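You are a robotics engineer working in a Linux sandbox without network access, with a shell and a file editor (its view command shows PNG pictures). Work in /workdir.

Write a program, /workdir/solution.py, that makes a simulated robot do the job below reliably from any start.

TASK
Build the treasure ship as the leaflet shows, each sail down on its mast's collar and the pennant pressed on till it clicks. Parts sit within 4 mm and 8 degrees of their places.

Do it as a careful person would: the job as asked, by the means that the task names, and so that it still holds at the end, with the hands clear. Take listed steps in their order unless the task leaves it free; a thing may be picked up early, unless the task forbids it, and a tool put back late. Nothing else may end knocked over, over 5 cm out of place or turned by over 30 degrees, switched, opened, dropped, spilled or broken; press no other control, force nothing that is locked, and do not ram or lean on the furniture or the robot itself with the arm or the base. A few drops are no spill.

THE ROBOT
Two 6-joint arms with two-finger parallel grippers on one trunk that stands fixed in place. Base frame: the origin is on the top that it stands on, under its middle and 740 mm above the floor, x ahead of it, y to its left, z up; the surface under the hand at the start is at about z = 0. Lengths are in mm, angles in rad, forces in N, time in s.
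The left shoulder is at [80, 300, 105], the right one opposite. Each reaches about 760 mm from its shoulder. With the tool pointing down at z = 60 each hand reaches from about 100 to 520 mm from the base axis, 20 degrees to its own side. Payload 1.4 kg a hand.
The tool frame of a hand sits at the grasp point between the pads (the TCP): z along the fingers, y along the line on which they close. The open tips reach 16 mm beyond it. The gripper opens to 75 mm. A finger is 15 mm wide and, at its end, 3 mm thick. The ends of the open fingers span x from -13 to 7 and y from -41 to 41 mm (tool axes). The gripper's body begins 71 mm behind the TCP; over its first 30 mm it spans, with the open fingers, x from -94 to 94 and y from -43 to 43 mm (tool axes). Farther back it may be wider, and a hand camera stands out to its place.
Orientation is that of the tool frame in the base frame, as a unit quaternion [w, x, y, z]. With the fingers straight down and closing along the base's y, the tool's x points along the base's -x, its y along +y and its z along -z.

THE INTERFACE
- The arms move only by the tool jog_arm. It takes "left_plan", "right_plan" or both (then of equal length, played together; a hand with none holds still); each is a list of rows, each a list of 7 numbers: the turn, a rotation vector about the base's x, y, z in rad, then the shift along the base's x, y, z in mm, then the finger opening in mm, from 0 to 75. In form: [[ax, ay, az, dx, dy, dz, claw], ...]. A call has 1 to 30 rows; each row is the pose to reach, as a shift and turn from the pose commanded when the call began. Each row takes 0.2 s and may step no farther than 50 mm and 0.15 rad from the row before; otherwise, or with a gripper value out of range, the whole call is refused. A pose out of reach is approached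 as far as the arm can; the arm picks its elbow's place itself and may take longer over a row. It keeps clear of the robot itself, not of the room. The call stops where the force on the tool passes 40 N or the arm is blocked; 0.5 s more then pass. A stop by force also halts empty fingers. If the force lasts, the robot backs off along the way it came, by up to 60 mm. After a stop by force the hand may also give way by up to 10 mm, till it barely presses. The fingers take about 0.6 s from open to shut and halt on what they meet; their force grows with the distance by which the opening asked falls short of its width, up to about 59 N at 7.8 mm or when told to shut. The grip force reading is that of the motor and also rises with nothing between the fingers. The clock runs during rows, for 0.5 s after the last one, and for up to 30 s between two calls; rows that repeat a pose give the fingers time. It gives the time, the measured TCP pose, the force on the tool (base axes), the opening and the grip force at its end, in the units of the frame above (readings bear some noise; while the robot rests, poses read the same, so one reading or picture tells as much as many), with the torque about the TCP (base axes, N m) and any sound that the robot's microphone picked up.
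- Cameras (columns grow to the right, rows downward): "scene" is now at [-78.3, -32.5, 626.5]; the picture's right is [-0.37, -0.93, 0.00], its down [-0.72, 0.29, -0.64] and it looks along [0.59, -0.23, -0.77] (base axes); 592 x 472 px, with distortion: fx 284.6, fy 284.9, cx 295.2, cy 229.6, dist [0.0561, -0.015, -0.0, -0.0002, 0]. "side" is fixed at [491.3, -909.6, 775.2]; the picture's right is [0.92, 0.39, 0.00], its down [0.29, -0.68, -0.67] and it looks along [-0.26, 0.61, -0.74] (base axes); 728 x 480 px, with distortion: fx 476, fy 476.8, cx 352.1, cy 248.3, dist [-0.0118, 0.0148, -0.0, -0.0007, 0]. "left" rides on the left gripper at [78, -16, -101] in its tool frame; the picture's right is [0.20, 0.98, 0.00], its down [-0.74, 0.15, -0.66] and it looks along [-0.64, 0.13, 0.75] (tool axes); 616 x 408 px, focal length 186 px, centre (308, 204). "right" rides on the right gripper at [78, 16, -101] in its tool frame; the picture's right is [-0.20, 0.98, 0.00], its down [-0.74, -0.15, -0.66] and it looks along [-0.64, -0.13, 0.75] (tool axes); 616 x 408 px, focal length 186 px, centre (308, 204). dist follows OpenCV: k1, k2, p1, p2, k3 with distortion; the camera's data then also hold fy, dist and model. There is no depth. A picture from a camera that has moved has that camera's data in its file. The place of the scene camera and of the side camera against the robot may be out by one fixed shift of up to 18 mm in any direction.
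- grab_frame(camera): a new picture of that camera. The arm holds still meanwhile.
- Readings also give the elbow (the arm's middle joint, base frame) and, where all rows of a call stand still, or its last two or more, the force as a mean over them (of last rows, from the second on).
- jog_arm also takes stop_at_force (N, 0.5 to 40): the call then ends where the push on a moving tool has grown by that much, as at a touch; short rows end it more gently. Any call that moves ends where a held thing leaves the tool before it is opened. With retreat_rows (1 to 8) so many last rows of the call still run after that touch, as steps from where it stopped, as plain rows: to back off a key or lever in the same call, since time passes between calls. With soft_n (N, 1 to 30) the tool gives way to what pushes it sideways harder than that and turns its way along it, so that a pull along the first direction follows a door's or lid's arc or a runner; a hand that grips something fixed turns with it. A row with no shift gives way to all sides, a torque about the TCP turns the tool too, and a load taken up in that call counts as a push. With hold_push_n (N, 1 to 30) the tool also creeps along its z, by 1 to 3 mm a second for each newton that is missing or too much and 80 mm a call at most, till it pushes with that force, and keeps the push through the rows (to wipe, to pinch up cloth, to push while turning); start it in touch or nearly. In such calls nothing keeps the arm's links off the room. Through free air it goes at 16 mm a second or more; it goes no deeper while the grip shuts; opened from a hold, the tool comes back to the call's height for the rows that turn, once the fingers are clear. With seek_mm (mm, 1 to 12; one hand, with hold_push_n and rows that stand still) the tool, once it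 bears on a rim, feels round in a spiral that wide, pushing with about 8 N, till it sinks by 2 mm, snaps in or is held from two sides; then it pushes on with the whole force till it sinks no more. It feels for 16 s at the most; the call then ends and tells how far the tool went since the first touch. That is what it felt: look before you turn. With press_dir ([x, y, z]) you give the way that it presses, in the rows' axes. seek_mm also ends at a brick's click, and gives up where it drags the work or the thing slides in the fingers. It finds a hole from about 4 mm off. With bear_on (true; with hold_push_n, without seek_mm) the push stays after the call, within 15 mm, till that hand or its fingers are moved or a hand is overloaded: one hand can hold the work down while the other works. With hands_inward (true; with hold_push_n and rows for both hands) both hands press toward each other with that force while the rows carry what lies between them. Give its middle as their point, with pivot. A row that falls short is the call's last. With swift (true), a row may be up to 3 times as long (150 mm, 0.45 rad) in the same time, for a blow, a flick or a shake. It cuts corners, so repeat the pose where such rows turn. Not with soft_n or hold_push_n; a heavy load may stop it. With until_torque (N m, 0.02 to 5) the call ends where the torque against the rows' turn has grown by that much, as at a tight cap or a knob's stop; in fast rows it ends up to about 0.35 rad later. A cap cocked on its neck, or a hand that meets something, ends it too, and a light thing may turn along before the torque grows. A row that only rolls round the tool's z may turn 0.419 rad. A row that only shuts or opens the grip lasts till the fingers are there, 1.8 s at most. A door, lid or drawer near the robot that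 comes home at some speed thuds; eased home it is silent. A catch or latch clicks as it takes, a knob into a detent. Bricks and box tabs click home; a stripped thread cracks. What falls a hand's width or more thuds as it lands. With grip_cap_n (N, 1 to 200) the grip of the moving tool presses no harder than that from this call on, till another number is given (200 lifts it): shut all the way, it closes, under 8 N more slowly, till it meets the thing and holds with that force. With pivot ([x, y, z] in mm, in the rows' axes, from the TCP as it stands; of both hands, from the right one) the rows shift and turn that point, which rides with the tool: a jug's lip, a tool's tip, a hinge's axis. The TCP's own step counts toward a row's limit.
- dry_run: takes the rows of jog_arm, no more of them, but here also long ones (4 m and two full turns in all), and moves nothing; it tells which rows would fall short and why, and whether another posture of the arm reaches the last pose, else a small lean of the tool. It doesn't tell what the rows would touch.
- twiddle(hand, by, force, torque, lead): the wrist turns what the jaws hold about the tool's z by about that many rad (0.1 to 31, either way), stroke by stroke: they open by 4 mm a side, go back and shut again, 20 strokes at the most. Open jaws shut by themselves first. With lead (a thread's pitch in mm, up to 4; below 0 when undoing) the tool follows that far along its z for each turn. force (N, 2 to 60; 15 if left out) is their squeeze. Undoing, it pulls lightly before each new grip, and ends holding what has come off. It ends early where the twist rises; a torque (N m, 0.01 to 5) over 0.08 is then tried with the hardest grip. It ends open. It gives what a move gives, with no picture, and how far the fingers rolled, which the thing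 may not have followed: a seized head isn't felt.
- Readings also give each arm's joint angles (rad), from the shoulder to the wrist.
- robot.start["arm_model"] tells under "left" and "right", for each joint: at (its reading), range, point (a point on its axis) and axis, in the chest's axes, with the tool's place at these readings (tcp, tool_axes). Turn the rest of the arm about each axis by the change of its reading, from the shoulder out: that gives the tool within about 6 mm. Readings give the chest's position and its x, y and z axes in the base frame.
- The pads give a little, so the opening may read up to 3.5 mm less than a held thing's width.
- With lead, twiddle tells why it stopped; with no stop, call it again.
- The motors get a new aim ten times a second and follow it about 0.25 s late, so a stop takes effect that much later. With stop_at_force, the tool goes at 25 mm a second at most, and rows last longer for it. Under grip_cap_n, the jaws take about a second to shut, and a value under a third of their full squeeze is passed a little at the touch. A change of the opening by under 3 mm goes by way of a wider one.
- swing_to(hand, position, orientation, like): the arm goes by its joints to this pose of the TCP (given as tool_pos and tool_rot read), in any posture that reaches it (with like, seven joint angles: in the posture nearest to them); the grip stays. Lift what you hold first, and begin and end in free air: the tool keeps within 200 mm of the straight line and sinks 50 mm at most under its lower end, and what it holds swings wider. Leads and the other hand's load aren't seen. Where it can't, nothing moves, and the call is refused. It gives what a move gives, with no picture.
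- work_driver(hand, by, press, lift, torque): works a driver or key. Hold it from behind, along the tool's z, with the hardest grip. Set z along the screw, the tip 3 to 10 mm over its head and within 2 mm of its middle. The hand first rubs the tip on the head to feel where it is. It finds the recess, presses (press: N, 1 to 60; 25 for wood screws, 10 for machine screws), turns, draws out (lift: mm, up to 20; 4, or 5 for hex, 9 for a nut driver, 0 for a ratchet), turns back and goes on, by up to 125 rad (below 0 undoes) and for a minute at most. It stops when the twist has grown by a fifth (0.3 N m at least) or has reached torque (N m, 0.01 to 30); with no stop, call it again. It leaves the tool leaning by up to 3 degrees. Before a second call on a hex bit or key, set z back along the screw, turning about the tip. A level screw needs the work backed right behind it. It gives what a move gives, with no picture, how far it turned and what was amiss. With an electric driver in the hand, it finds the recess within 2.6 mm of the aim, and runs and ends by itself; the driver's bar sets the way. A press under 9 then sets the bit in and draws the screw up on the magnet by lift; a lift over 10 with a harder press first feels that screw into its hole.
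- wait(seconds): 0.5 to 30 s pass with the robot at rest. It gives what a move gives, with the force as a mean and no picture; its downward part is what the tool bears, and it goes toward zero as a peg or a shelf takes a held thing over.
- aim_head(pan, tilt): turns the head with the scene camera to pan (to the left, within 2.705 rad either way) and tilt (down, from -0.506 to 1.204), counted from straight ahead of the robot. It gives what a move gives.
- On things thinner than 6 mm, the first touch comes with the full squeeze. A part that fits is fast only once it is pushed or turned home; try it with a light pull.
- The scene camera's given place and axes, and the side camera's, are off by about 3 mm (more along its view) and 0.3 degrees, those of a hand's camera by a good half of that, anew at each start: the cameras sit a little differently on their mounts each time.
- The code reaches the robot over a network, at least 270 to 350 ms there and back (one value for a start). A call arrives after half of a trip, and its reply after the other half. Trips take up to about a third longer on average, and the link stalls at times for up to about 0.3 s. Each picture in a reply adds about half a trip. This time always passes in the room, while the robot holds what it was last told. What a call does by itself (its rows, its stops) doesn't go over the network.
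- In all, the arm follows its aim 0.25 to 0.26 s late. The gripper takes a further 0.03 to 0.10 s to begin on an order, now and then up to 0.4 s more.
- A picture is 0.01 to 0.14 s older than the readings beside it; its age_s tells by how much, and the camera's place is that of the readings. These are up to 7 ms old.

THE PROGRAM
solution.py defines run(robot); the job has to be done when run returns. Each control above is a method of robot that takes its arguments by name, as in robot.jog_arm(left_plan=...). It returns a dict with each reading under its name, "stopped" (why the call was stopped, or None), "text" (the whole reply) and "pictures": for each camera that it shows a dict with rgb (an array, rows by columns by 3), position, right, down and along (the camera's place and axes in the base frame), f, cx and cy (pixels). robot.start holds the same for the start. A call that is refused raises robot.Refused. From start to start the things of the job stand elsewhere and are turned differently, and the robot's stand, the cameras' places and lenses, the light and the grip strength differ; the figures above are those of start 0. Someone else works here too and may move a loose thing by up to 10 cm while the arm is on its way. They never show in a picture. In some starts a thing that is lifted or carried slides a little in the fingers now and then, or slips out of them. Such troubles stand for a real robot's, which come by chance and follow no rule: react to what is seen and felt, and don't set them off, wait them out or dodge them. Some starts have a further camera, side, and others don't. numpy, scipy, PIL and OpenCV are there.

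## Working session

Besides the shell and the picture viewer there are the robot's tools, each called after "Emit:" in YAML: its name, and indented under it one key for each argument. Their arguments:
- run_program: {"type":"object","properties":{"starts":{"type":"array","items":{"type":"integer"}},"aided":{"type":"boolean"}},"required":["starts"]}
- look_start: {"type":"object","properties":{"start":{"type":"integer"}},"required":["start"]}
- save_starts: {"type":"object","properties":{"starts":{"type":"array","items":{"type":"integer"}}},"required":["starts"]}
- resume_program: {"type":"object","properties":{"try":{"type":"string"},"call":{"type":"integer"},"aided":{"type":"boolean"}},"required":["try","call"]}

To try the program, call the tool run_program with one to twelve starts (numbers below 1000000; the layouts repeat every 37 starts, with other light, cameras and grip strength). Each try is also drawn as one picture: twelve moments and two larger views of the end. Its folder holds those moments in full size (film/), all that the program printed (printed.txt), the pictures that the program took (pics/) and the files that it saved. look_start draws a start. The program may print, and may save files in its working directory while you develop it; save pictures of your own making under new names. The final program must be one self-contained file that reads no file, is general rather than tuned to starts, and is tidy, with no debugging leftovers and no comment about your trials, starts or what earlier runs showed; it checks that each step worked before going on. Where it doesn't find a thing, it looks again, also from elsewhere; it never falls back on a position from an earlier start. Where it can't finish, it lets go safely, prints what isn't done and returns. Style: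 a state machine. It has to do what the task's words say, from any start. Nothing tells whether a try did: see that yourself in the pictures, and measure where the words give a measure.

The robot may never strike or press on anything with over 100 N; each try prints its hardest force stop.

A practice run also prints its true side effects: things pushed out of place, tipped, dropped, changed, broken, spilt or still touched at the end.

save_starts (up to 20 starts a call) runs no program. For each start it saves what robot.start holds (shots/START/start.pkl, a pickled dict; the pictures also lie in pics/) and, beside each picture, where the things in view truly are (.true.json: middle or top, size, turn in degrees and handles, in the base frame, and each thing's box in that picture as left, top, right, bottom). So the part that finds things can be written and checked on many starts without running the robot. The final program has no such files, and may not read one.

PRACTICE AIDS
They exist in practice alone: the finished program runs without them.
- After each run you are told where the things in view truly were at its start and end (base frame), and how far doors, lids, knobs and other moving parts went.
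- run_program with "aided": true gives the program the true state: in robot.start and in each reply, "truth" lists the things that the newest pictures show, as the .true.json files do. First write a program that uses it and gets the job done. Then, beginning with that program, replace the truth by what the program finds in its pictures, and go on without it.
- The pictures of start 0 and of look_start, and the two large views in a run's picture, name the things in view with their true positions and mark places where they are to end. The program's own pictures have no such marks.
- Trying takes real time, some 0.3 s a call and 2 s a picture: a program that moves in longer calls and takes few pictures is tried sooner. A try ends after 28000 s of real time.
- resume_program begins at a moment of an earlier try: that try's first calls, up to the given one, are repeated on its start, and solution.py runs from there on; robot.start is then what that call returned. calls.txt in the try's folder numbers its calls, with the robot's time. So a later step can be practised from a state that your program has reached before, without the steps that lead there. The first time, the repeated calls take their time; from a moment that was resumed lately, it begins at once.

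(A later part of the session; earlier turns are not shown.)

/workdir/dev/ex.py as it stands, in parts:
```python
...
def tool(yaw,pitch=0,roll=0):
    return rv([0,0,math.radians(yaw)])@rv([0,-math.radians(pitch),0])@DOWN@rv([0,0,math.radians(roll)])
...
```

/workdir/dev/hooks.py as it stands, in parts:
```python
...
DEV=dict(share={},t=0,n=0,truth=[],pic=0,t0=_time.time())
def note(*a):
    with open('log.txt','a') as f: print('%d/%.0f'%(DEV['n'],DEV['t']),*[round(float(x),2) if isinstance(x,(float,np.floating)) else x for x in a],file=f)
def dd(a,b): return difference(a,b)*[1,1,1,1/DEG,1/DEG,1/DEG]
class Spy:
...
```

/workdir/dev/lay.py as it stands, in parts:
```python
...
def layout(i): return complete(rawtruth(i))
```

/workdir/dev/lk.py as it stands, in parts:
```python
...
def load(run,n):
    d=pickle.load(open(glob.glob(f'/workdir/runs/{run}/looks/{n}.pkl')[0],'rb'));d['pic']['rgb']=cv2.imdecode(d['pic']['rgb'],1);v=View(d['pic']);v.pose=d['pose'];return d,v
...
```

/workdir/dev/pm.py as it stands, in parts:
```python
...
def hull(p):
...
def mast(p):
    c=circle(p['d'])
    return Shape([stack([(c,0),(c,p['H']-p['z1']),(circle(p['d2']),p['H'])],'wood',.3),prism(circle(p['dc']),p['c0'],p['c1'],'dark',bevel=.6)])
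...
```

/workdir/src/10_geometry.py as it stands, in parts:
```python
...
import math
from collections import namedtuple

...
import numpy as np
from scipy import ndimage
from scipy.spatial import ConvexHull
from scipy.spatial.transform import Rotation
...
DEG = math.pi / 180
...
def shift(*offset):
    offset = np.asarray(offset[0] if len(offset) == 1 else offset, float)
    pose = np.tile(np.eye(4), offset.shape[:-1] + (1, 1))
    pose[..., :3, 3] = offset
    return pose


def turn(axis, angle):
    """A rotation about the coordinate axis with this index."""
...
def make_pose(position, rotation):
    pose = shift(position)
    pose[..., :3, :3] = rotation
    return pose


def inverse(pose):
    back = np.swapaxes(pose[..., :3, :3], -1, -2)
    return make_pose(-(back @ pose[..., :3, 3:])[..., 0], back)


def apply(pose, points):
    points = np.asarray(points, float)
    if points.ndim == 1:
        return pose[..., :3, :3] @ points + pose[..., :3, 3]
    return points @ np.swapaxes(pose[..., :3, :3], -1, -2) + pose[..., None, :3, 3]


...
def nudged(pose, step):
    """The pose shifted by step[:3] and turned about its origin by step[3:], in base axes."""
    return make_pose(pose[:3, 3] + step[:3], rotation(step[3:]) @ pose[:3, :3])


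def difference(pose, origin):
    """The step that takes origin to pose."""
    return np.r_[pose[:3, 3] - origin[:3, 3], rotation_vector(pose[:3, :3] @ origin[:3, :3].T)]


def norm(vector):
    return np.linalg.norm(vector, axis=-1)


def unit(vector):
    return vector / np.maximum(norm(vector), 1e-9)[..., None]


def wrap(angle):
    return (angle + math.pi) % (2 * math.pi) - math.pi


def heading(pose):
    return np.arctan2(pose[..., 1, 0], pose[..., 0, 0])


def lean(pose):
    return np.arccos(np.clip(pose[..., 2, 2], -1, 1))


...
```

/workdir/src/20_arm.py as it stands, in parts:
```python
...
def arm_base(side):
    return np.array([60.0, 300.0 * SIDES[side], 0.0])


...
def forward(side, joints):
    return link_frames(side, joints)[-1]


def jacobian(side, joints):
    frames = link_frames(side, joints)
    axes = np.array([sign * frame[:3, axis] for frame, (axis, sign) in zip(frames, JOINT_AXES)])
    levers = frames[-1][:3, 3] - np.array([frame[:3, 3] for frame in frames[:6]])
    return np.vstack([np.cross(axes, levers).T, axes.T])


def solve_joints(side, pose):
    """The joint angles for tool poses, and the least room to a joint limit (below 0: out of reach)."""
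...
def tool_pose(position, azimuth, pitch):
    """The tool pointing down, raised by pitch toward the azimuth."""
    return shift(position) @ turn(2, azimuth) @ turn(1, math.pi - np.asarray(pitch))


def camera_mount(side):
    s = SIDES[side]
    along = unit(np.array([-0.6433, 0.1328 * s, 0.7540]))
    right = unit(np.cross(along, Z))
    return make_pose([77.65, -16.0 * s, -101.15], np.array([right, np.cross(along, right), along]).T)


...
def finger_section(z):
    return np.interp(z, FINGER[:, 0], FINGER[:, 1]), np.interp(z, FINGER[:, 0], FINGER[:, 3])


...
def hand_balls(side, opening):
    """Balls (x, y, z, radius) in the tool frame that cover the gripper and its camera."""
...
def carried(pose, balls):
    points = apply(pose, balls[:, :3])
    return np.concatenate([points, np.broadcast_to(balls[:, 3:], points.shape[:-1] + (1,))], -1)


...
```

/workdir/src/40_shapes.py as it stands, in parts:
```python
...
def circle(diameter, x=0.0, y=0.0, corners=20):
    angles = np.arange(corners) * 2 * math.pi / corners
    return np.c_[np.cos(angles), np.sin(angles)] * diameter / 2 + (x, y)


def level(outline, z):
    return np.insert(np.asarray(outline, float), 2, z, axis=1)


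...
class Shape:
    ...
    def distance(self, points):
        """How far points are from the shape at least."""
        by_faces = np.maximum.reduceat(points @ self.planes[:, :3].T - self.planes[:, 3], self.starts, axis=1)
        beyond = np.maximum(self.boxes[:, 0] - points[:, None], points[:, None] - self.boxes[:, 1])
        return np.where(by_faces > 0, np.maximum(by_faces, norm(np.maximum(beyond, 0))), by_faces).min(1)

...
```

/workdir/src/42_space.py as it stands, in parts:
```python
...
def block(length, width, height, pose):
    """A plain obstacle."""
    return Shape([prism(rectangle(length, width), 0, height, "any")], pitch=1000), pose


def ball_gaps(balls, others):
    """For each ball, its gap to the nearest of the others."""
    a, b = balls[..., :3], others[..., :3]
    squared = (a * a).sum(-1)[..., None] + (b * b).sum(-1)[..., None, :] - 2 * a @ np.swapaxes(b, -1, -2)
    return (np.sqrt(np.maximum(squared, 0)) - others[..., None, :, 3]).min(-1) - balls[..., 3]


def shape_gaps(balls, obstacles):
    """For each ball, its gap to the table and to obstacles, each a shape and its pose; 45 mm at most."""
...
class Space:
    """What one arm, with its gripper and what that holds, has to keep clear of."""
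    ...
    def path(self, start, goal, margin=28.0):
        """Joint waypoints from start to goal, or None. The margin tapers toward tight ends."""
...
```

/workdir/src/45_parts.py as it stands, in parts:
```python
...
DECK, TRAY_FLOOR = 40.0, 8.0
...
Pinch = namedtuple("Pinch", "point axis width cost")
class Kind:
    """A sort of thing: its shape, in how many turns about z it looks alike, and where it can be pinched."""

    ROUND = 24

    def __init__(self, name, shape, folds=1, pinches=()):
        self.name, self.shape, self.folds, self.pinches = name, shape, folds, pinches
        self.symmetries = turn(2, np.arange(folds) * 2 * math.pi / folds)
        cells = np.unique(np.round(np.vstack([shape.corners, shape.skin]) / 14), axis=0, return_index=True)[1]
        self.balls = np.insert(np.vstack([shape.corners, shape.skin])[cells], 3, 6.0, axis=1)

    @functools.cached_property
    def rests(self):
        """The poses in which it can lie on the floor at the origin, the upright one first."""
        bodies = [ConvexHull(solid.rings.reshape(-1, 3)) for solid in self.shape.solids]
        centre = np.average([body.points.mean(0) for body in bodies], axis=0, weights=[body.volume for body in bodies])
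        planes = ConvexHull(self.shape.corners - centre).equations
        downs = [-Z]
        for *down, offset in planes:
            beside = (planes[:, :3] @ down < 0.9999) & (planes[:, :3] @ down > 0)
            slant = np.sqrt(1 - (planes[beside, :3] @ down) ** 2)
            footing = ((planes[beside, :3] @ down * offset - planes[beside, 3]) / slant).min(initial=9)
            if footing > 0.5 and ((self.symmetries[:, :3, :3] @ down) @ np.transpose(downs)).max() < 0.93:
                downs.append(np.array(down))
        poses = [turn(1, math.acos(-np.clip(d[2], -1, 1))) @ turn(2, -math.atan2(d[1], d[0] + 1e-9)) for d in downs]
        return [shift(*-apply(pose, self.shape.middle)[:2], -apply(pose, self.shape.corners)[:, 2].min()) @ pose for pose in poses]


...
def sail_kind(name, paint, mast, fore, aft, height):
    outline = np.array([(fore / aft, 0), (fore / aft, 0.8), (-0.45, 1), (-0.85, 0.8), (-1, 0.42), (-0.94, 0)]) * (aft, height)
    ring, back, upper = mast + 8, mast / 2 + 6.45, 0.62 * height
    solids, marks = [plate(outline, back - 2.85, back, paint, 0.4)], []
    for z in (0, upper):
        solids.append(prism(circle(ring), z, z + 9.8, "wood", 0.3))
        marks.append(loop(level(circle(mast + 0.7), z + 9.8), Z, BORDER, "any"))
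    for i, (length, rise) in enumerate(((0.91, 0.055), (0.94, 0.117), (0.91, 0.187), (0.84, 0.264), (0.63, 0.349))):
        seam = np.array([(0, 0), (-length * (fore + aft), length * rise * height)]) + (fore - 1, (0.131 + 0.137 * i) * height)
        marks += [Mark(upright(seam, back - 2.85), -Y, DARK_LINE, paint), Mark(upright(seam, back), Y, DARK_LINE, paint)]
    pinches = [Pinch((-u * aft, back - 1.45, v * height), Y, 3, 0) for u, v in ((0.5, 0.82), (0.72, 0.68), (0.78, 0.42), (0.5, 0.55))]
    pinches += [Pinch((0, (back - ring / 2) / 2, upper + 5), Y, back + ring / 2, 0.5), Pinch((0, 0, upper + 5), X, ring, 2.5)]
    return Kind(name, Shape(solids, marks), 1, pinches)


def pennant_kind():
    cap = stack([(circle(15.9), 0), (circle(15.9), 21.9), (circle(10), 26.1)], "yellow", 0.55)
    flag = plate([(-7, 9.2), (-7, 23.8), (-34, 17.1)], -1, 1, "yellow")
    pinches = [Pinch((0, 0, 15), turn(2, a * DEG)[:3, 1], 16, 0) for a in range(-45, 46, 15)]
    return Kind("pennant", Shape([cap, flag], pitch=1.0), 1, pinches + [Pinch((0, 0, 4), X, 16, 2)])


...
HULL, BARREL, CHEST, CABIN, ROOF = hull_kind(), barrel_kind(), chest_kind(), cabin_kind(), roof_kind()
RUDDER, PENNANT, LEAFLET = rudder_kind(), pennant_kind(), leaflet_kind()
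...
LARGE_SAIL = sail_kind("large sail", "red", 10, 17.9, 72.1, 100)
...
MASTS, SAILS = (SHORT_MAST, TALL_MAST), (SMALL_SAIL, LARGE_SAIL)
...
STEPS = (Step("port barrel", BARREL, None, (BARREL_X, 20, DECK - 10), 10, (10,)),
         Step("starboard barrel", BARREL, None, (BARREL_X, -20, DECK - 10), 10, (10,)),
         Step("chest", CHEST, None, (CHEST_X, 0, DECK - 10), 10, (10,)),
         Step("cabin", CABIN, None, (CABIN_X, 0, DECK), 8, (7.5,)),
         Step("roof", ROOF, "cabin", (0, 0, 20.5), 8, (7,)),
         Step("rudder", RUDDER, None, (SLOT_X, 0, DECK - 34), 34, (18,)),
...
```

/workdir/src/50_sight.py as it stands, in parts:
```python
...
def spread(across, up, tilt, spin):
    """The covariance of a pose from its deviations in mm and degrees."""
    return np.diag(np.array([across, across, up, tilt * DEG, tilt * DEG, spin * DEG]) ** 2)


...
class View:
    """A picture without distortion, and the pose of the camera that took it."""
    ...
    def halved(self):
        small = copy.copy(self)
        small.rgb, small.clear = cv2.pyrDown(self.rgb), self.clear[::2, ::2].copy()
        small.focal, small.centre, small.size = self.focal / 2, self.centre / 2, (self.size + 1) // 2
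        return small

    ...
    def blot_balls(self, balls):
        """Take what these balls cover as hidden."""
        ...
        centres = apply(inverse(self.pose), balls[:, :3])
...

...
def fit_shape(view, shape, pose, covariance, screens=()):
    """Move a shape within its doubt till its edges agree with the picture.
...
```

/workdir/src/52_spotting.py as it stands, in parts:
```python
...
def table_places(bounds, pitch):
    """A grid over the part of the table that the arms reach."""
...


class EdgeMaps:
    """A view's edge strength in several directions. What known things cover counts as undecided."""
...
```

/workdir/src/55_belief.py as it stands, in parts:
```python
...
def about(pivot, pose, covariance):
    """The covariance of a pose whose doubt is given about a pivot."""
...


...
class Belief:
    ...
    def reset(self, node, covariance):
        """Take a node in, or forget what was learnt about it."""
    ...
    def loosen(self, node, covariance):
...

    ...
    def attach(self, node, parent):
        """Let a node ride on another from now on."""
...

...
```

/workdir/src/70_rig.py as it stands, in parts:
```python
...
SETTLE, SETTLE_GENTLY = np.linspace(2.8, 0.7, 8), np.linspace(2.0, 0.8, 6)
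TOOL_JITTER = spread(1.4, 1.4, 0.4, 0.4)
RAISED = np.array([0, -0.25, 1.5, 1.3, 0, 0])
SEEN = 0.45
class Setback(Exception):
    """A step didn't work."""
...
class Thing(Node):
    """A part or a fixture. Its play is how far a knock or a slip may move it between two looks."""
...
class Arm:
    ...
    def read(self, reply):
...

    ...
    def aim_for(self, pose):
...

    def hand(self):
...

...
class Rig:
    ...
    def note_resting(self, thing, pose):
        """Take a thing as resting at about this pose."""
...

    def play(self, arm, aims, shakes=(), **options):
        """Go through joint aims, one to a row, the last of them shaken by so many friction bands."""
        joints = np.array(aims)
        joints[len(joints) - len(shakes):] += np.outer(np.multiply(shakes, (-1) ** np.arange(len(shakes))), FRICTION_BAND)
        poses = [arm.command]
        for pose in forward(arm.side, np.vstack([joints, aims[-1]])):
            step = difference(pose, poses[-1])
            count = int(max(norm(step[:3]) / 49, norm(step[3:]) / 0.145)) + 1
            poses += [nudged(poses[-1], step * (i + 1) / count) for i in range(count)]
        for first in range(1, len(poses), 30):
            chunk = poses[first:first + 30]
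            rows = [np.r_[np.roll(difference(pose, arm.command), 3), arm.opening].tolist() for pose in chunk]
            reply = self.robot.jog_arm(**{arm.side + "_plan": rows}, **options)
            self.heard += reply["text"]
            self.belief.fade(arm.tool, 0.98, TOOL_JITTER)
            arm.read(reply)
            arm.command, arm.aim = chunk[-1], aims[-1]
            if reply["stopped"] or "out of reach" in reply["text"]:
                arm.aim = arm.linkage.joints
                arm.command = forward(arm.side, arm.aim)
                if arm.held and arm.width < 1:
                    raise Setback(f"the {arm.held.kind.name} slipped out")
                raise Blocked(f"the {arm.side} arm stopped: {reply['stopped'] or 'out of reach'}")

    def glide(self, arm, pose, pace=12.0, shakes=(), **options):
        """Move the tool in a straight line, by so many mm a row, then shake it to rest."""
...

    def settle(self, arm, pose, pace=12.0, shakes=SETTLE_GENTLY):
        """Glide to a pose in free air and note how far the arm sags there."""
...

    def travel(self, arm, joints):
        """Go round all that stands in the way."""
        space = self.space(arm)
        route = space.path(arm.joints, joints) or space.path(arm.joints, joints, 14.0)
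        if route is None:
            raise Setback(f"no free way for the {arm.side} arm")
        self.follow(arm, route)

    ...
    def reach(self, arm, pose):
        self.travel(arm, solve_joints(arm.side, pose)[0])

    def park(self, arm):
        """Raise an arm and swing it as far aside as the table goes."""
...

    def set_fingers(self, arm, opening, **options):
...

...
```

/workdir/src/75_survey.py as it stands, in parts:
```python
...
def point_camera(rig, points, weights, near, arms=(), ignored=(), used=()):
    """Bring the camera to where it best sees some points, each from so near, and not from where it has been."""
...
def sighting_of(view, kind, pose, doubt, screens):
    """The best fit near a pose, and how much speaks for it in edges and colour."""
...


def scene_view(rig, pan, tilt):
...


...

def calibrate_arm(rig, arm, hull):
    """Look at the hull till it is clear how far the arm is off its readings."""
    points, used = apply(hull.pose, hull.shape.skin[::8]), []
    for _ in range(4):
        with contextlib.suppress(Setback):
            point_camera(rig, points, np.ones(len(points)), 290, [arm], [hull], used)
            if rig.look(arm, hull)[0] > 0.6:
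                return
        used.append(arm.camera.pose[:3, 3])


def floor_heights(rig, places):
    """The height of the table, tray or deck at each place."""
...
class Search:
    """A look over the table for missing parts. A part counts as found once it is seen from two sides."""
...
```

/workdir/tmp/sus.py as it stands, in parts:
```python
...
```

```bash
cd /workdir; python - <<'E'
p='src/45_parts.py';s=open(p).read()
s=s.replace('''    """A sort of thing: its shape, in how many turns about z it looks alike, and where it can be pinched."""''',
'''    """A sort of thing: its shape, in how many turns about z it looks alike, where it can be pinched,
    and where it is pushed to swing it round a mast."""''')
s=s.replace('''pinches=()):
        self.name, self.shape, self.folds, self.pinches = name, shape, folds, pinches''','''pinches=(), vane=None):
        self.name, self.shape, self.folds, self.pinches, self.vane = name, shape, folds, pinches, vane''')
s=s.replace('''    return Kind(name, Shape(solids, marks), 1, pinches)''','''    if fore + aft < WIDE_OPEN - 10:
        pinches.append(Pinch(((fore - aft) / 2, back - 1.45, 0.42 * height), X, fore + aft, 4))
    return Kind(name, Shape(solids, marks), 1, pinches, np.array([-0.68 * aft, back - 1.45, 0.68 * height]))''')
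s=s.replace('''    return Kind("pennant", Shape([cap, flag], pitch=1.0), 1, pinches + [Pinch((0, 0, 4), X, 16, 2)])''',
'''    pinches += [Pinch((0, 0, 4), X, 16, 2), Pinch((-13, 0, 17), X, 42, 4)]
    return Kind("pennant", Shape([cap, flag], pitch=1.0), 1, pinches, np.array([-23.0, 0, 17]))''')
s=s.replace("16, 0) for a in range(-45, 46, 15)]","16, abs(a) / 90) for a in range(-45, 46, 15)]")
open(p,'w').write(s)

p='src/70_rig.py';s=open(p).read()
s=s.replace('''TOOL_JITTER =''','''STIFFNESS = np.array([80, 80, 80, 10, 10, 10]) * 1e3  # N mm / rad
TOOL_JITTER =''')
s=s.replace("forward(arm.side, np.vstack([joints, aims[-1]]))","forward(arm.side, np.vstack([joints, aims[-1]]).clip(JOINT_LOW, JOINT_HIGH))")
s=s.replace('''    def travel(self''','''    def press(self, arm, newtons):
        """Press what an arm holds straight down from where it is; with no force, ease off."""
        joints = arm.linkage.joints
        wrench = -newtons * np.r_[Z, np.cross(arm.held.pose[:3, 3] - arm.tool.pose[:3, 3], Z)]
        aim = joints - arm.sag + wrench @ jacobian(arm.side, joints) / STIFFNESS
        self.play(arm, [*np.linspace(arm.aim, aim, 4)[1:]] + [aim] * 5, SETTLE_GENTLY)

    def travel(self''')
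s=s.replace('''    def play(self''','''    def note_held(self, thing, arm):
        """Take a thing as held; it may slide along the pads and turn between them."""
        self.belief.attach(thing, arm.tool)
        arm.held, thing.play = thing, about(np.zeros(3), thing.local, np.diag([3.5, 0.7, 3.5, 2 * DEG, 6 * DEG, 2 * DEG]) ** 2)
        self.belief.loosen(thing, about(np.zeros(3), thing.local, np.diag([0.5, 1, 0.5, DEG, DEG, DEG]) ** 2))

    def note_seated(self, thing, bearer, seat):
        """Take a thing as sitting in its seat, where a mast may lean and what sits on a mast may swing."""
        thing.local, thing.parent = seat, bearer
        if thing.kind in MASTS:
            thing.play = about(apply(seat, 12 * Z), seat, spread(0.3, 0.1, 1.5, 0.01))
        else:
            thing.play = spread(0.5, 0.5, 1.2, 7 if thing.kind.vane is not None else 0.01 if thing.kind is BARREL else 1.5)
        self.belief.reset(thing, thing.play)

    def play(self''')
s=s.replace('''        self.travel(arm, solve_joints(arm.side, pose)[0])''','''        joints, room = solve_joints(arm.side, pose)
        if room < 0.02 or self.space(arm).gap(joints) < -4:
            raise Setback(f"the {arm.side} hand can't get there")
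        self.travel(arm, joints)''')
open(p,'w').write(s)
E
cat > src/60_grasps.py <<'E'
# --------------------------------------------------------------------------
# Grasps, and what it costs to use them at a pose.
# --------------------------------------------------------------------------

STAND_OFF, LIFT, HOVER = 50.0, 35.0, 16.0
PLAY_TO_TAKE, PLAY_TO_LEAVE = 9.0, 5.0
PAD_SPOTS = ((-3.2, 3, 0.2), (-1.5, 10, 0.6), (3.8, 13.2, 3), (-5, 13.2, 3))  # x and z on the pad, and the cost of holding there
Grasps = namedtuple("Grasps", "poses widths costs")


@functools.lru_cache(maxsize=None)
def grasps_of(kind):
    """Tool poses in the part's frame: from all round each pinch, wherever the fingers meet nothing else of it."""
    found = []
    points = np.vstack([kind.shape.points, kind.shape.skin])
    for pinch, sign, (pad_x, pad_z, cost) in itertools.product(kind.pinches, (1, -1), PAD_SPOTS):
        closing = sign * np.asarray(pinch.axis)
        from_above = make_pose(pinch.point, np.transpose([np.cross(closing, -Z), closing, -Z]))
        poses = from_above @ turn(1, np.arange(24) * 15 * DEG) @ shift(-pad_x, 0, -pad_z)
        x, y, z = np.moveaxis(apply(inverse(poses), points), -1, 0)
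        in_finger = (np.abs(y) > pinch.width / 2 + 0.5) & (z < 17) & (x < FINGER_EDGE + 2) & (x > finger_section(z)[0] - 2)
        too_deep = (z < -44) | ((z < 24 - STAND_OFF) & (np.abs(x) < 14))
        found += [(pose, pinch.width, pinch.cost + cost) for pose in poses[~(in_finger | too_deep).any(1)]]
    return Grasps(*(np.array(column) for column in zip(*found)))


def opening_for(width, play):
    return min(WIDE_OPEN, width + 2 * play)


def clearance_costs(space, joints):
    """The cost of passing through stages of joint angles, one column to a candidate, so near to things."""
    costs = np.full(joints.shape[1], np.inf)
    slim = np.flatnonzero(space.hand[:, 3] < 5)
    for first in range(0, len(costs), 150):
        batch = first + np.flatnonzero(space.gap(joints[0, first:first + 150]) > -0.5)
        if len(batch):
            gaps = space.gaps(joints[:, batch]).min(0)
            tips, body = gaps[:, slim].min(1), np.delete(gaps, slim, axis=1).min(1)
            costs[batch] = np.where((tips > -0.5) & (body > 2.5), 4 / np.maximum(tips + 1, 0.5) + 16 / np.maximum(body, 1), np.inf)
    return costs


def grasp_costs(side, grasps, poses, obstacles, rise, play, watched, surcharge=0.0):
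    """For each grasp of a part that may have any of some poses: its least cost, and the index of that pose.

    The hand has to get there along its fingers and to rise from there; the camera should see the watched point.
    """
    tools = poses @ grasps.poses[:, None]
    joints, room = solve_joints(side, tools)
    lowest = (tools[..., 2, :3] @ hand_balls(side, 20)[-21:, :3].T).min(-1) + tools[..., 2, 3]
    costs = 0.25 / np.maximum(room, 0.1) + 1.5 * (1 + tools[..., 2, 2]) + 0.4 * joints[..., 4] ** 2 + grasps.costs[:, None] + surcharge
    costs[(room < 0.1) | (tools[..., 2, 2] > 0.3) | (lowest < 15)] = np.inf
    for width in np.unique(grasps.widths):
        tried = np.isfinite(costs) & (grasps.widths == width)[:, None]
        if not tried.any():
            continue
        at = tools[tried]
        stages = np.array([at, at @ shift(0, 0, -STAND_OFF / 2), at @ shift(0, 0, -STAND_OFF)]
                          + [shift(0, 0, height) @ at for height in np.linspace(0, rise, int(rise / 36) + 2)[1:]])
        joints, room = solve_joints(side, stages)
        smooth = (room.min(0) > 0.1) & (np.abs(joints - joints[0]).max((0, 2)) < 0.9)
        extra = np.full(len(at), np.inf)
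        extra[smooth] = clearance_costs(Space(side, hand_balls(side, opening_for(width, play)), obstacles), joints[:, smooth])
        cameras = stages[-1] @ camera_mount(side)
        local = apply(inverse(cameras), watched)
        sight_lines = np.insert(np.linspace(cameras[:, :3, 3], watched, 9)[1:-1], 3, 0, axis=-1)
        extra += np.clip(6 * (np.abs(local[:, 1]) / np.maximum(local[:, 2], 1) - 0.9), 0, 3)
        costs[tried] += extra + 1.5 * (shape_gaps(sight_lines, obstacles).min(0) < 2)
    return costs.min(1), costs.argmin(1)
E
cat > src/80_plans.py <<'E'
# --------------------------------------------------------------------------
# Plans: which hand takes a part how, and where it is laid down to be taken anew.
# --------------------------------------------------------------------------

# One carry of a part, from one pose to another with one grasp; the last one ends in its seat.
Move = namedtuple("Move", "cost arm thing grasp width source target last")


def free_spots(rig, thing):
    """Level places with room around them: one for each hand, and two that both reach."""
    places = table_places(rig.table, 20)
    places[:, 2] = floor_heights(rig, places)
    reach = 2 * min(thing.shape.radius, 40) + 24
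    patches = places[:, None] + level(np.vstack([circle(reach, corners=12), circle(reach / 2, corners=6)]), 4)
    even = (floor_heights(rig, patches.reshape(-1, 3)).reshape(len(places), -1) == places[:, 2:]).all(1)
    bare = shape_gaps(np.insert(patches, 3, 0, axis=-1), rig.obstacles(thing)).min(1) > 3
    places = places[even & bare & (places[:, 2] < DECK)]
    above = np.insert(places + 60 * Z, 3, 15, axis=1)
    crowd = np.vstack([FIXED_BALLS] + [carried(other.pose, other.kind.balls) for other in rig.things if other is not thing])
    room = np.minimum(ball_gaps(above, crowd[crowd[:, 2] > 18]), 100)
    left, right = (norm(places - arm_base(side)) for side in SIDES)
    spots = []
    for strain in (np.abs(left - 320), np.abs(right - 320)) + (np.maximum(np.abs(left - 300), np.abs(right - 300)),) * 2:
        taken = sum(norm(places - spot) < 60 for spot in spots)
        spots += list(places[np.argsort((strain / 80) ** 2 + 200 / np.maximum(room, 1) + 9 * taken)[:1]])
    return spots


def layovers(rig, thing, lying):
    """Poses in which a part can be left for a while."""
    kind, obstacles = thing.kind, rig.obstacles(thing)
    rests = kind.rests[kind in (RUDDER, LARGE_SAIL) + MASTS:None if lying else 1]
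    poses = []
    for spot, rest in itertools.product(free_spots(rig, thing), rests):
        turns = np.arange(0, 360 / (kind.folds if rest is kind.rests[0] else 1), 30) * DEG
        for pose in shift(spot) @ turn(2, turns) @ rest:
            if shape_gaps(carried(shift(0, 0, 9) @ pose, kind.balls), obstacles).min() > 1:
                poses.append(pose)
    return poses


class Planner:
    """Finds the cheapest chain of moves that brings one part to its seat."""

    PER_MOVE, GOOD_ENOUGH = 3.0, 11.0

    def __init__(self, rig, thing, step, seat, shunned):
        self.rig, self.thing, self.grasps, self.obstacles = rig, thing, grasps_of(thing.kind), rig.obstacles(thing)
        self.first = self.at_rest(thing.pose, LIFT if thing.parent is World else step.clear + HOVER, shunned)
        swings = np.arange(-120, 121, 20) * DEG if thing.kind in SAILS else np.zeros(1)
        seats = (seat @ turn(2, swings)[:, None] @ thing.kind.symmetries).reshape(-1, 4, 4)
        self.last = self.costs(seats, step.clear + HOVER, PLAY_TO_LEAVE, apply(seat, step.entries[0] * Z), 0.8 * np.abs(swings))

    def costs(self, poses, rise, play, watched, surcharge):
        """By hand and grasp: the cost of holding the part at the best of these poses, and that pose."""
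        costs, picks = zip(*(grasp_costs(side, self.grasps, poses, self.obstacles, rise, play, watched, surcharge) for side in SIDES))
        return np.array(costs), np.array(picks), poses

    def at_rest(self, pose, rise=LIFT, shunned=()):
        poses = pose @ self.thing.kind.symmetries
        axes = (poses @ self.grasps.poses[:, None])[..., :3, :3]
        surcharge = sum(2.5 * ((axes * tool[:3, :3]).sum((-1, -2)) > 2.85) for tool in shunned)
        return self.costs(poses, rise, PLAY_TO_TAKE, apply(pose, self.thing.shape.middle), surcharge)

    def move_to(self, station, onward):
        costs = self.first[0] + station[0]
        index = hand, grasp = np.unravel_index(costs.argmin(), costs.shape)
        source, target = (poses[picks[index]] for _, picks, poses in (self.first, station))
        return Move(costs[index] + onward, list(self.rig.arms.values())[hand], self.thing,
                    self.grasps.poses[grasp], self.grasps.widths[grasp], source, target, station is self.last)

    def direct(self):
        return self.move_to(self.last, 0.0)

    def best(self):
        move = self.direct()
        for lying, enough in ((False, self.GOOD_ENOUGH), (True, 4 * self.GOOD_ENOUGH)):
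            if move.cost < enough or np.isinf(self.first[0].min()):
                break
            stations = [self.at_rest(pose) for pose in layovers(self.rig, self.thing, lying)]
            costs = np.array([station[0] for station in stations]).reshape(len(stations), self.last[0].size)
            onward = (costs + self.last[0].ravel()).min(1) + self.PER_MOVE
            between = np.array([(costs + row).min(1) for row in costs]).reshape(len(costs), len(costs)) + self.PER_MOVE
            for _ in range(3):
                onward = np.minimum(onward, (between + onward).min(1, initial=np.inf))
            move = min([move, *map(self.move_to, stations, onward)], key=lambda choice: choice.cost)
        return move


def plan_move(rig, things, step, seat, shunned):
    """The next move toward a step, with whichever of these parts is handiest."""
    planners = sorted((Planner(rig, thing, step, seat, shunned) for thing in things), key=lambda planner: planner.direct().cost)
    for planner in planners:
        move = planner.best()
        if np.isfinite(move.cost):
            return move
    raise Setback(f"no way to bring the {step.name} to its place")


def place_to_leave(rig, arm):
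    """Where an arm can lay down what it holds, as it holds it."""
    thing, choices = arm.held, []
    grasps = Grasps(inverse(thing.local)[None], np.array([arm.width]), np.zeros(1))
    for pose in layovers(rig, thing, lying=True):
        poses = pose @ thing.kind.symmetries
        costs, picks = grasp_costs(arm.side, grasps, shift(0, 0, 3) @ poses, rig.obstacles(thing), HOVER, PLAY_TO_LEAVE, pose[:3, 3])
        choices.append((costs[0] + 6 * (lean(pose) > 0.3), poses[picks[0]]))
    cost, pose = min(choices, key=lambda choice: choice[0], default=(np.inf, None))
    return pose if np.isfinite(cost) else None


# A push round a mast: the arm, the tool's axes, the point of the sail that the fingertips keep to, and how far it goes.
Stroke = namedtuple("Stroke", "arm axes point angle")
RUN_UP, STROKE_STEP = 20 * DEG, 5 * DEG


def stroke_tools(pose, axes, point, angles):
    return shift(apply(pose @ turn(2, angles), point)) @ axes @ shift(0, 0, -11)


def plan_stroke(rig, thing, angle):
    """How shut fingers can swing a sail or the pennant by this angle, or by as much of it as they can."""
    way, run_up = np.sign(angle), round(RUN_UP / STROKE_STEP)
    angles = way * STROKE_STEP * np.arange(-run_up, abs(angle) / STROKE_STEP + 2)[:, None]
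    swung = inverse(thing.pose @ turn(2, np.where(angles * way > 0, angles, 0)))
    azimuth, pitch, roll = np.mgrid[0:360:30, 10:80:20, -90:91:30].reshape(3, -1) * DEG
    axes = tool_pose(np.zeros(3), azimuth, pitch) @ turn(2, roll)
    best = np.inf, None
    for arm, aside in itertools.product(rig.arms.values(), (5.0, 8.0)):
        point = thing.kind.vane + way * aside * Y
        space = Space(arm.side, hand_balls(arm.side, 0), rig.obstacles(thing))
        usable = axes[solve_joints(arm.side, stroke_tools(thing.pose, axes, point, angles[:run_up + 2]))[1].min(0) > 0.12]
        for chosen in usable:
            tools = stroke_tools(thing.pose, chosen, point, angles) @ shift(np.outer((0, -0.5, -1), STAND_OFF * Z))
            balls = carried(swung @ tools, space.hand)
            own = thing.shape.distance(balls[..., :3].reshape(-1, 3)).reshape(balls.shape[:-1]) - balls[..., 3]
            if own[0].min() < 5:
                continue
            joints, room = solve_joints(arm.side, tools)
            gaps = np.where((room > 0.12) & (own.min(-1) > -2.5), space.gap(joints), -1).min(1)
            count = np.cumprod(gaps > 4).sum()
            if count > run_up + 1:
                covered = min(abs(angle), abs(angles[count - 1, 0]))
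                cost = 3 * (abs(angle) - covered) + (count < len(angles)) + 15 / gaps[:count].min() + 0.2 / room[:count].min()
                best = min(best, (cost, Stroke(arm, chosen, point, way * covered)), key=lambda choice: choice[0])
    if best[1] is None:
        raise Setback(f"no hand gets at the {thing.kind.name} to swing it")
    return best[1]
E
cat > src/85_handling.py <<'E'
# --------------------------------------------------------------------------
# Handling: taking a part, fitting it, laying it down, swinging it round a mast.
# --------------------------------------------------------------------------

GRIP = 32.0
POISE, LAG = 5.5, 4.2  # Heights in mm: over an entry while lining up, and behind the command once a part bears on something.
FEELERS = ((0, 0), (0, 0), (1, 0), (-1, 0), (0, 1), (0, -1), (2, 0), (-2, 0), (3, 0), (-3, 0))  # Along and across the line of sight.


class Unseen(Setback):
    def __init__(self, thing):
        super().__init__(f"the {thing.kind.name} isn't seen where it should be")
        self.thing = thing


def has_strayed(thing, pose):
    return norm(apply(thing.pose, thing.shape.corners) - apply(pose, thing.shape.corners)).max() > 16


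def back_off(rig, arm):
    rig.glide(arm, arm.tool.pose @ shift(0, 0, -STAND_OFF), 8)


def let_go(rig, arm):
    arm.held = None
    rig.set_fingers(arm, opening_for(arm.width, PLAY_TO_LEAVE))
    back_off(rig, arm)


def check_hold(rig, arm, *others):
    """Make sure that an arm still holds its part, and see how it and other things lie."""
    if arm.width < 1:
        raise Setback(f"the {arm.held.kind.name} slipped out")
    return rig.look(arm, *others, arm.held)


def take(rig, move, rise):
    arm, thing = move.arm, move.thing
    thing.local = inverse(thing.parent.pose) @ move.source
    rig.park(rig.other(arm))
    arm.opening = opening_for(move.width, PLAY_TO_TAKE)
    rig.reach(arm, thing.pose @ move.grasp @ shift(0, 0, -STAND_OFF))
    if not rig.look(arm, thing)[0] >= SEEN:
        raise Unseen(thing)
    if has_strayed(thing, move.source):
        raise Setback(f"the {thing.kind.name} has moved")
    for back in (STAND_OFF - 8, 22, 0, 0, 0):
        rig.settle(arm, thing.pose @ move.grasp @ shift(0, 0, -back), 8)
        seen = rig.look(arm, thing)[0]
        error = (inverse(arm.tool.pose) @ thing.pose @ move.grasp)[:3, 3]
        if seen < SEEN - 0.12 or has_strayed(thing, move.source):
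            rig.glide(arm, arm.tool.pose @ shift(0, 0, back - STAND_OFF), 8)
            raise Unseen(thing)
        if norm(error) < 1.7:
            break
    rig.set_fingers(arm, 0, grip_cap_n=GRIP)
    note("grasp", error, arm.width, move.width)  # dev
    if arm.width < max(1.0, move.width - 3.5) or arm.width > move.width + 3:
        rig.set_fingers(arm, opening_for(max(move.width, arm.width), PLAY_TO_TAKE))
        back_off(rig, arm)
        raise Unseen(thing)
    rig.note_held(thing, arm)
    rig.look(arm, thing)
    rig.glide(arm, shift(0, 0, rise + 4) @ arm.tool.pose, 6)
    check_hold(rig, arm)
    note("in hand", dd(thing.local, inverse(move.grasp)), arm.width)  # dev


def lower(rig, arm, seat, heights):
    """Lower a held part through heights over a seat till it bears on something; gives its height then."""
    thing = arm.held
    for height in heights:
        rig.glide(arm, shift(0, 0, height) @ seat @ inverse(thing.local), 3.5, SETTLE_GENTLY)
        reached = thing.pose[2, 3] - seat[2, 3]
        note("lower", height, dd(thing.pose, seat))  # dev
        if reached - height > LAG:
            break
    return reached


def lay_down(rig, arm, pose):
    thing = arm.held
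    rig.reach(arm, shift(0, 0, LIFT) @ pose @ inverse(thing.local))
    check_hold(rig, arm)
    rig.settle(arm, shift(0, 0, 24) @ pose @ inverse(thing.local))
    check_hold(rig, arm)
    lower(rig, arm, pose, (4, -5, -10))
    rig.press(arm, 0)
    rig.note_resting(thing, shift(*(thing.pose - pose)[:2, 3], 0) @ pose)
    let_go(rig, arm)
    if not rig.look(arm, thing)[0] >= SEEN:
        raise Unseen(thing)


class Fitting:
    """Puts a held part into its seat: lines it up by sight, feels whether it goes in, and tries beside if it doesn't."""

    def __init__(self, rig, arm, step, hull, bearer, yaw):
        self.rig, self.arm, self.thing, self.step, self.hull, self.bearer = rig, arm, arm.held, step, hull, bearer
        self.seat = shift(step.seat) @ turn(2, yaw)

    def line(self, entry, aside):
        """The pose at the foot of the upright line on which the part passes an entry, so far aside."""
        first = self.step.entries[0]
        if entry == first:
            return shift(aside - first * Z) @ self.bearer.pose @ self.seat @ shift(first * Z)
        pose = self.hull.pose @ shift(self.bearer.local[:3, 3]) @ self.seat
        return nudged(pose, np.r_[0, 0, 0, np.cross(Z, aside) / (first - entry)])

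    def look(self):
        seen = check_hold(self.rig, self.arm, self.hull, self.bearer)
        if seen[1] < SEEN - 0.05:
            raise Unseen(self.bearer)

    def poise(self, height, entry, aside):
        for _ in range(3):
            self.rig.settle(self.arm, shift(0, 0, height) @ self.line(entry, aside) @ inverse(self.thing.local), 6)
            self.look()
            error = difference(self.thing.pose, self.line(entry, aside))
            note("poise", height, error[:3], error[3:] / DEG)  # dev
            if norm(error[:2]) < (0.9 if height < entry + 10 else 3) and norm(error[3:]) < 1.5 * DEG:
                return

    def checkpoints(self, entry):
        """The heights at which to feel whether the part is still going down, till just over the next entry."""
        end = next((lower_entry + POISE for lower_entry in self.step.entries if lower_entry < entry), None)
        heights = [entry - 7] + list(np.arange(entry - 14, (end or 0) + 3, -18))
        return heights + ([end] if end else [-6, -12])

    def has_clicked(self):
        return any(sound in self.rig.heard for sound in ("snap", "click"))

    def passes(self, entry):
        """Try to get the part past an entry, and after the last one home."""
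        rig, arm, misjudged = self.rig, self.arm, np.zeros(3)
        heights = self.checkpoints(entry)
        for ahead, across in FEELERS:
            sight = unit(apply(self.line(entry, np.zeros(3)), self.step.clear * Z) - arm.camera.pose[:3, 3])
            forth = unit(sight * (1, 1, 0))
            aside = misjudged + 1.5 * (ahead * forth + across * np.cross(Z, forth))
            self.poise(entry + POISE, entry, aside)
            reached = lower(rig, arm, self.line(entry, aside), heights)
            if self.thing.kind is PENNANT:
                for newtons in (5, 9, 14):
                    if not self.has_clicked() and -7 < reached < entry - 3:
                        rig.press(arm, newtons)
                if self.has_clicked():
                    return True
            elif -7 < reached < max(heights[-1] + POISE + 4, min(entry / 2, 6)):
                return True
            if abs(reached - entry) < 6:
                misjudged = -forth * np.clip((reached - entry) * norm(sight[:2]) / max(-sight[2], 0.4), -4, 4)
            note("BLOCKED", reached, entry, misjudged)  # dev
            rig.glide(arm, shift(0, 0, entry + POISE + 3 - reached) @ arm.tool.pose, 5)
        return False

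    def run(self):
        rig, arm, step, centred = self.rig, self.arm, self.step, np.zeros(3)
        rig.reach(arm, shift(0, 0, step.clear + HOVER) @ self.line(step.entries[0], centred) @ inverse(self.thing.local))
        self.look()
        self.poise(step.clear + HOVER - 3, step.entries[0], centred)
        rig.heard = ""
        if not all(self.passes(entry) for entry in step.entries):
            raise Setback(f"the {step.name} doesn't go in")
        rig.press(arm, 0)
        rig.note_seated(self.thing, self.bearer, shift(step.seat) if self.thing.kind in MASTS else self.seat)


def swing(rig, thing, stroke):
    """Push a sail or the pennant round its mast, the last bit by sight."""
    arm, way, goal = stroke.arm, np.sign(stroke.angle), heading(thing.local) + stroke.angle
    rig.park(rig.other(arm))
    arm.opening = 0
    rig.reach(arm, stroke_tools(thing.pose, stroke.axes, stroke.point, -way * RUN_UP) @ shift(0, 0, -STAND_OFF))
    for back in (STAND_OFF / 2, 0):
        if rig.look(arm, thing.parent, thing)[1] < SEEN:
            raise Unseen(thing)
        rig.settle(arm, stroke_tools(thing.pose, stroke.axes, stroke.point, -way * RUN_UP) @ shift(0, 0, -back), 8)
    start, pushed = thing.pose, -RUN_UP
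    further = RUN_UP + way * wrap(goal - heading(thing.local)) - 8 * DEG
    for _ in range(6):
        angles = np.linspace(pushed, pushed + further, int(abs(further) / STROKE_STEP) + 2)[1:]
        rig.play(arm, [arm.aim_for(tool) for tool in stroke_tools(start, stroke.axes, stroke.point, way * angles)])
        thing.local = thing.local @ turn(2, way * (max(angles[-1], 0) - max(pushed, 0)))
        rig.belief.loosen(thing, thing.play)
        seen = rig.look(arm, thing.parent, thing)[1]
        pushed, further = angles[-1], min(way * wrap(goal - heading(thing.local)), 10 * DEG)
        note("swung", pushed / DEG, heading(thing.local) / DEG)  # dev
        if further < 1.5 * DEG or not seen >= SEEN or pushed > abs(stroke.angle) + 15 * DEG:
            break
    rig.glide(arm, stroke_tools(start, stroke.axes, stroke.point, way * max(pushed - RUN_UP, -RUN_UP)), 4)
    back_off(rig, arm)
    rig.set_fingers(arm, 0)
E
cat > src/90_job.py <<'E'
# --------------------------------------------------------------------------
# The job, as a state machine: each state does its work and returns the next one.
# --------------------------------------------------------------------------


class Shipwright:
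    MOST_SETBACKS, MOST_MOVES, MOST_REVIEWS = 7, 14, 3
    TRUE_TO = 3.5 * DEG

    def __init__(self, robot):
        self.rig, self.hull, self.missing = Rig(robot), None, []
        self.fitted, self.checked = {}, set()  # By the step's name: the part in its seat, and whether it was seen to be right.
        self.step, self.move, self.setback, self.shunned = None, None, None, []
        self.setbacks, self.moves, self.reviews = collections.Counter(), collections.Counter(), 0

    def run(self):
        state = self.survey
        while state:
            try:
                note("STATE", state.__name__, self.step and self.step.name)  # dev
                dev_save(self, state)  # dev
                state = state()
            except (Setback, self.rig.robot.Refused) as setback:
                print(f"{state.__name__}: {setback}")
                note("SETBACK", setback)  # dev
                self.setback = setback
                self.setbacks[self.step] += 1
                hopeless = self.hull is None or self.setbacks[self.step] > self.MOST_SETBACKS + 3
                state = self.finish if hopeless else self.recover

    # The states.

    def survey(self):
        self.missing = survey(self.rig)
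        self.hull = next((thing for thing in self.rig.things if thing.kind is HULL), None)
        return self.choose if self.hull else self.finish

    def choose(self):
        step = next((step for step in STEPS if step.name not in self.checked and self.is_open(step)), None)
        if step is not self.step:
            self.step, self.shunned = step, []
        if step is None:
            return self.review
        if step.name in self.fitted:
            return self.check
        parts = [thing for thing in self.rig.things if thing.kind is step.kind and thing not in self.fitted.values()]
        if not parts:
            return self.search
        self.moves[step] += 1
        self.move = plan_move(self.rig, parts, step, self.bearer(step).pose @ shift(step.seat), self.shunned)
        dev_move(self.move)  # dev
        return self.fetch

    def search(self):
        Search(self.rig, self.missing, fallen=True).run(24)
        if not any(thing.kind is self.step.kind and thing not in self.fitted.values() for thing in self.rig.things):
            self.setbacks[self.step] += 3
            raise Setback(f"the {self.step.name} isn't found")
        return self.choose

    def fetch(self):
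        move = self.move
        self.shunned.append(move.source @ move.grasp)
        take(self.rig, move, LIFT if move.thing.parent is World else self.step.clear + HOVER)
        return self.fit if move.last else self.lay_down

    def lay_down(self):
        lay_down(self.rig, self.move.arm, self.move.target)
        self.shunned = []
        return self.choose

    def fit(self):
        move, bearer = self.move, self.bearer(self.step)
        yaw = heading(inverse(bearer.pose) @ move.target)
        Fitting(self.rig, move.arm, self.step, self.hull, bearer, round(yaw / (5 * DEG)) * 5 * DEG).run()
        self.fitted[self.step.name] = move.thing
        let_go(self.rig, move.arm)
        return self.check

    def check(self):
        thing = self.fitted[self.step.name]
        if not self.is_seen(thing):
            raise Unseen(thing)
        if not self.is_seated(self.step):
            self.undo(thing)
            raise Setback(f"the {self.step.name} doesn't sit right")
        if not self.is_true(thing):
            return self.trim
        self.checked.add(self.step.name)
        return self.choose

    def trim(self):
        thing = self.fitted[self.step.name]
        self.moves[self.step] += 1
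        swing(self.rig, thing, plan_stroke(self.rig, thing, -heading(thing.local)))
        return self.choose

    def review(self):
        """Look the ship over from two sides; whatever is in doubt is checked again."""
        self.reviews += 1
        things, seen, used = list(self.fitted.values()), set(), []
        points = np.vstack([apply(thing.pose, thing.shape.skin[::30]) for thing in things + [self.hull]])
        for _ in range(2):
            arm = point_camera(self.rig, points, np.ones(len(points)), 280, used=used)
            seen.update(thing for thing, quality in zip(things, self.rig.look(arm, self.hull, *things)[1:]) if quality >= SEEN)
            used.append(arm.camera.pose[:3, 3])
        doubtful = {step.name for step in STEPS if step.name in self.checked
                    and not (self.fitted[step.name] in seen and self.is_seated(step) and self.is_true(self.fitted[step.name], 1.4))}
        note("doubtful", doubtful)  # dev
        self.checked -= doubtful
        return self.choose if doubtful and self.reviews < self.MOST_REVIEWS else self.finish

    def recover(self):
        """Get the hands empty and clear, then look for whatever went missing."""
        for arm in self.rig.arms.values():
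            if arm.held and arm.width < 1:
                thing, arm.held = arm.held, None
                self.seek(thing)
            elif arm.held:
                self.put_aside(arm)
        if isinstance(self.setback, Unseen) and self.setback.thing in self.rig.things and not self.is_seen(self.setback.thing):
            self.seek(self.setback.thing)
        return self.choose

    def finish(self):
        for arm in self.rig.arms.values():
            with contextlib.suppress(Setback, self.rig.robot.Refused):
                if arm.held:
                    self.put_aside(arm)
                self.rig.park(arm)
        undone = [step.name for step in STEPS if step.name not in self.checked]
        print("Not done: " + ", ".join(undone) if undone else "The ship is built.")
        dev_end(self)  # dev

    # What the states share.

    def bearer(self, step):
        return self.fitted.get(step.bearer) if step.bearer else self.hull

    def is_open(self, step):
        return self.bearer(step) and self.setbacks[step] <= self.MOST_SETBACKS and self.moves[step] <= self.MOST_MOVES

    def is_seated(self, step):
        local = self.fitted[step.name].local
        return norm(local[:3, 3] - step.seat) < 4 and lean(local) < 7 * DEG

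    def is_true(self, thing, leniency=1.0):
        return thing.kind.vane is None or abs(heading(thing.local)) < self.TRUE_TO * leniency

    def is_seen(self, thing):
        """Whether a thing is where it should be, as seen from here or else from other places."""
        rig, used = self.rig, []
        watched = [other for other in (thing.parent, thing) if other in rig.things]
        arm = min(rig.arms.values(), key=lambda arm: norm(arm.tool.pose[:3, 3] - thing.middle))
        for _ in range(3):
            if used or norm(arm.tool.pose[:3, 3] - thing.middle) > 200:
                points = apply(thing.pose, thing.shape.skin[::10])
                arm = point_camera(rig, points, np.ones(len(points)), 230, ignored=[thing], used=used)
            if rig.look(arm, *watched)[-1] >= SEEN:
                return True
            used.append(arm.camera.pose[:3, 3])
        return False

    def undo(self, thing):
        """Take the step that fitted this part as not done, and those that build on it."""
        for name, other in list(self.fitted.items()):
            if thing in (other, other.parent):
                del self.fitted[name]
                self.checked.discard(name)

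    def seek(self, thing):
        """Look for a thing around where it was last known to be."""
        if thing is self.hull:
            find_hull_again(self.rig, thing)
            return
        self.undo(thing)
        self.rig.things.remove(thing)
        self.missing.append(thing)
        self.shunned = []
        Search(self.rig, self.missing, fallen=True, around=thing.middle).run(9)

    def put_aside(self, arm):
        """Lay down what an arm holds: at a free spot, or else where it came from."""
        rig, thing = self.rig, arm.held
        if self.move.last and norm(thing.pose[:2, 3] - self.move.target[:2, 3]) < 25:
            rise = self.move.target[2, 3] + self.step.clear + HOVER - thing.pose[2, 3]
            rig.glide(arm, shift(0, 0, max(rise, 0)) @ arm.tool.pose, 6)
        pose = place_to_leave(rig, arm)
        lay_down(rig, arm, self.move.source if pose is None or lean(pose) > lean(self.move.source) + 0.3 else pose)


def run(robot):
    robot = Spy(robot)  # dev
    Shipwright(robot).run()
E
python - <<'E'
p='/workdir/src/75_survey.py';s=open(p).read()
s=s.replace('''def calibrate_arm''','''def find_hull_again(rig, hull):
    for arm in rig.arms.values():
        rig.park(arm)
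    view = scene_view(rig, 0, 0.9)
    poses = EdgeMaps(view.halved(), []).spot(HULL, [np.eye(4)], table_places(rig.table, 9), 6, 4)
    sighting, score = max((sighting_of(view, HULL, pose, spread(10, 10, 0.4, 4), []) for pose in poses + [hull.pose]), key=lambda found: found[1])
    if score < 0.35:
        raise Setback("the hull isn't found")
    rig.note_resting(hull, shift(*sighting.pose[:2, 3], 0) @ turn(2, heading(sighting.pose)))
    rig.belief.loosen(hull, spread(8, 0, 0, 0))
    calibrate_arm(rig, rig.arms["left" if hull.pose[1, 3] > 0 else "right"], hull)


def calibrate_arm''')
open(p,'w').write(s)
p='/workdir/src/10_geometry.py';s=open(p).read();s=s.replace('from collections import namedtuple','from collections import Counter, namedtuple').replace('from scipy import ndimage\n','');open(p,'w').write(s)
p='/workdir/src/90_job.py';s=open(p).read();s=s.replace('collections.Counter','Counter');open(p,'w').write(s)
p='/workdir/src/85_handling.py';s=open(p).read();s=s.replace('''    back_off(rig, arm)
    rig.set_fingers(arm, 0)
''','''    back_off(rig, arm)
''').replace('''    arm.opening = 0
    rig.reach''','''    rig.set_fingers(arm, 0)
    rig.reach''');open(p,'w').write(s)
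E
cat >> dev/hooks.py <<'E'
def dev_move(m):
    t=[m.source@m.grasp,m.target@m.grasp]
    note('===== move',m.thing.kind.name,m.arm.side,'cost %.1f'%m.cost,'w',m.width,'at',m.grasp[:3,3],m.grasp[:3,2],'pitch',[round(180-lean(a)/DEG) for a in t],'from',m.source[:3,3].round(),'LAST' if m.last else 'to',m.target[:3,3].round(),round(heading(m.target)/DEG))
def dev_save(job,state): pass
def dev_end(job):
    for n,t in job.fitted.items(): note('END',n,dd(t.local,shift([s for s in STEPS if s.name==n][0].seat)))
    print(DEV['n'],round(_time.time()-DEV['t0']),round(_time.process_time()))
E
cat > tmp/feas2.py <<'E'
import sys,time; sys.path.insert(0,'/workdir/dev')
from lay import *
os.chdir('/workdir/tmp')
LEAF=pickle.load(open('leaf.pkl','rb')) if os.path.exists('leaf.pkl') else {}
def setup(i):
    class R: start=pickle.load(open(f'/workdir/shots/{i}/start.pkl','rb'))
    rig=Rig(R)
    if i not in LEAF:
        v=View(R.start['pictures']['scene']);v.blot_balls(np.vstack([a.balls() for a in rig.arms.values()]))
        f=max((fit_shape(v,LEAFLET.shape,shift(605,y,0)@turn(2,-math.pi/2),spread(15,6,.3,1)) for y in range(-240,241,30)),key=lambda f:f.quality)
        LEAF[i]=shift(*f.pose[:2,3],0)@turn(2,heading(f.pose));pickle.dump(LEAF,open('leaf.pkl','wb'))
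    for k,p in layout(i): rig.note_resting(Thing(k),LEAF[i] if k is LEAFLET else shift(0,0,max(0,-p[2,3])+4*(i==36 and k is PENNANT)+3*(i in(8,31) and k is ROOF))@p)
    x,y=LEAF[i][:2,3];rig.table=(_,right),(far,left)=np.array([(-20,y-610),(x+120,y+610)])
    rig.barriers+=[block(2000,2000,2000,shift(x,y,0)) for x,y in((far+1000,0),(0,left+1020),(0,right-1020))]
    return rig
if __name__=='__main__':
  for i in map(int,sys.argv[1:]):
    rig=setup(i);done={None:[t for t in rig.things if t.kind is HULL][0]};out=[];t0=time.time()
    for s in STEPS:
        if s.bearer not in done: continue
        b=done[s.bearer];parts=[t for t in rig.things if t.kind is s.kind and t not in done.values()];o=''
        if not parts: continue
        th=parts[0]
        try:
            for n in range(5):
                m=plan_move(rig,parts,s,b.pose@shift(s.seat),[]);o+=m.arm.side[0]+('%.0f'%m.cost if n==0 else '');th=m.thing
                if m.last: break
                rig.note_resting(th,m.target);o+='_'*int(lean(m.target)>.3)
            if s.kind in SAILS:
                rig.note_seated(th,b,inverse(b.pose)@m.target);o+='(%.0f'%(heading(th.local)/DEG)
                for n in range(4):
                    if abs(heading(th.local))<.02: break
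                    st=plan_stroke(rig,th,-heading(th.local));th.local=th.local@turn(2,st.angle);o+=st.arm.side[0]
                o+=')'
        except Setback: o+='FAIL:'+s.name
        rig.note_seated(th,b,shift(s.seat));done[s.name]=th;out.append(o)
    print(i,*out,'%.0fs'%(time.time()-t0),flush=True)
E
timeout 550 python tmp/feas2.py 4 16 34
```

```text
4 l4 l5 l5 l4 l4 l4 l3 r5 r3 l4(20l) r5(-0) FAIL:large sail FAIL:pennant 14s
16 l4 r4 l5 r4 r4 l12_r r4 r5 r3 r5(40l) r8(40l) FAIL:large sail r6 24s
34 l4 l4 r5 r4 l6 r8 r4 r5 r3 r6(-120r) r9(40l) r5(-100r) r20r 20s
```

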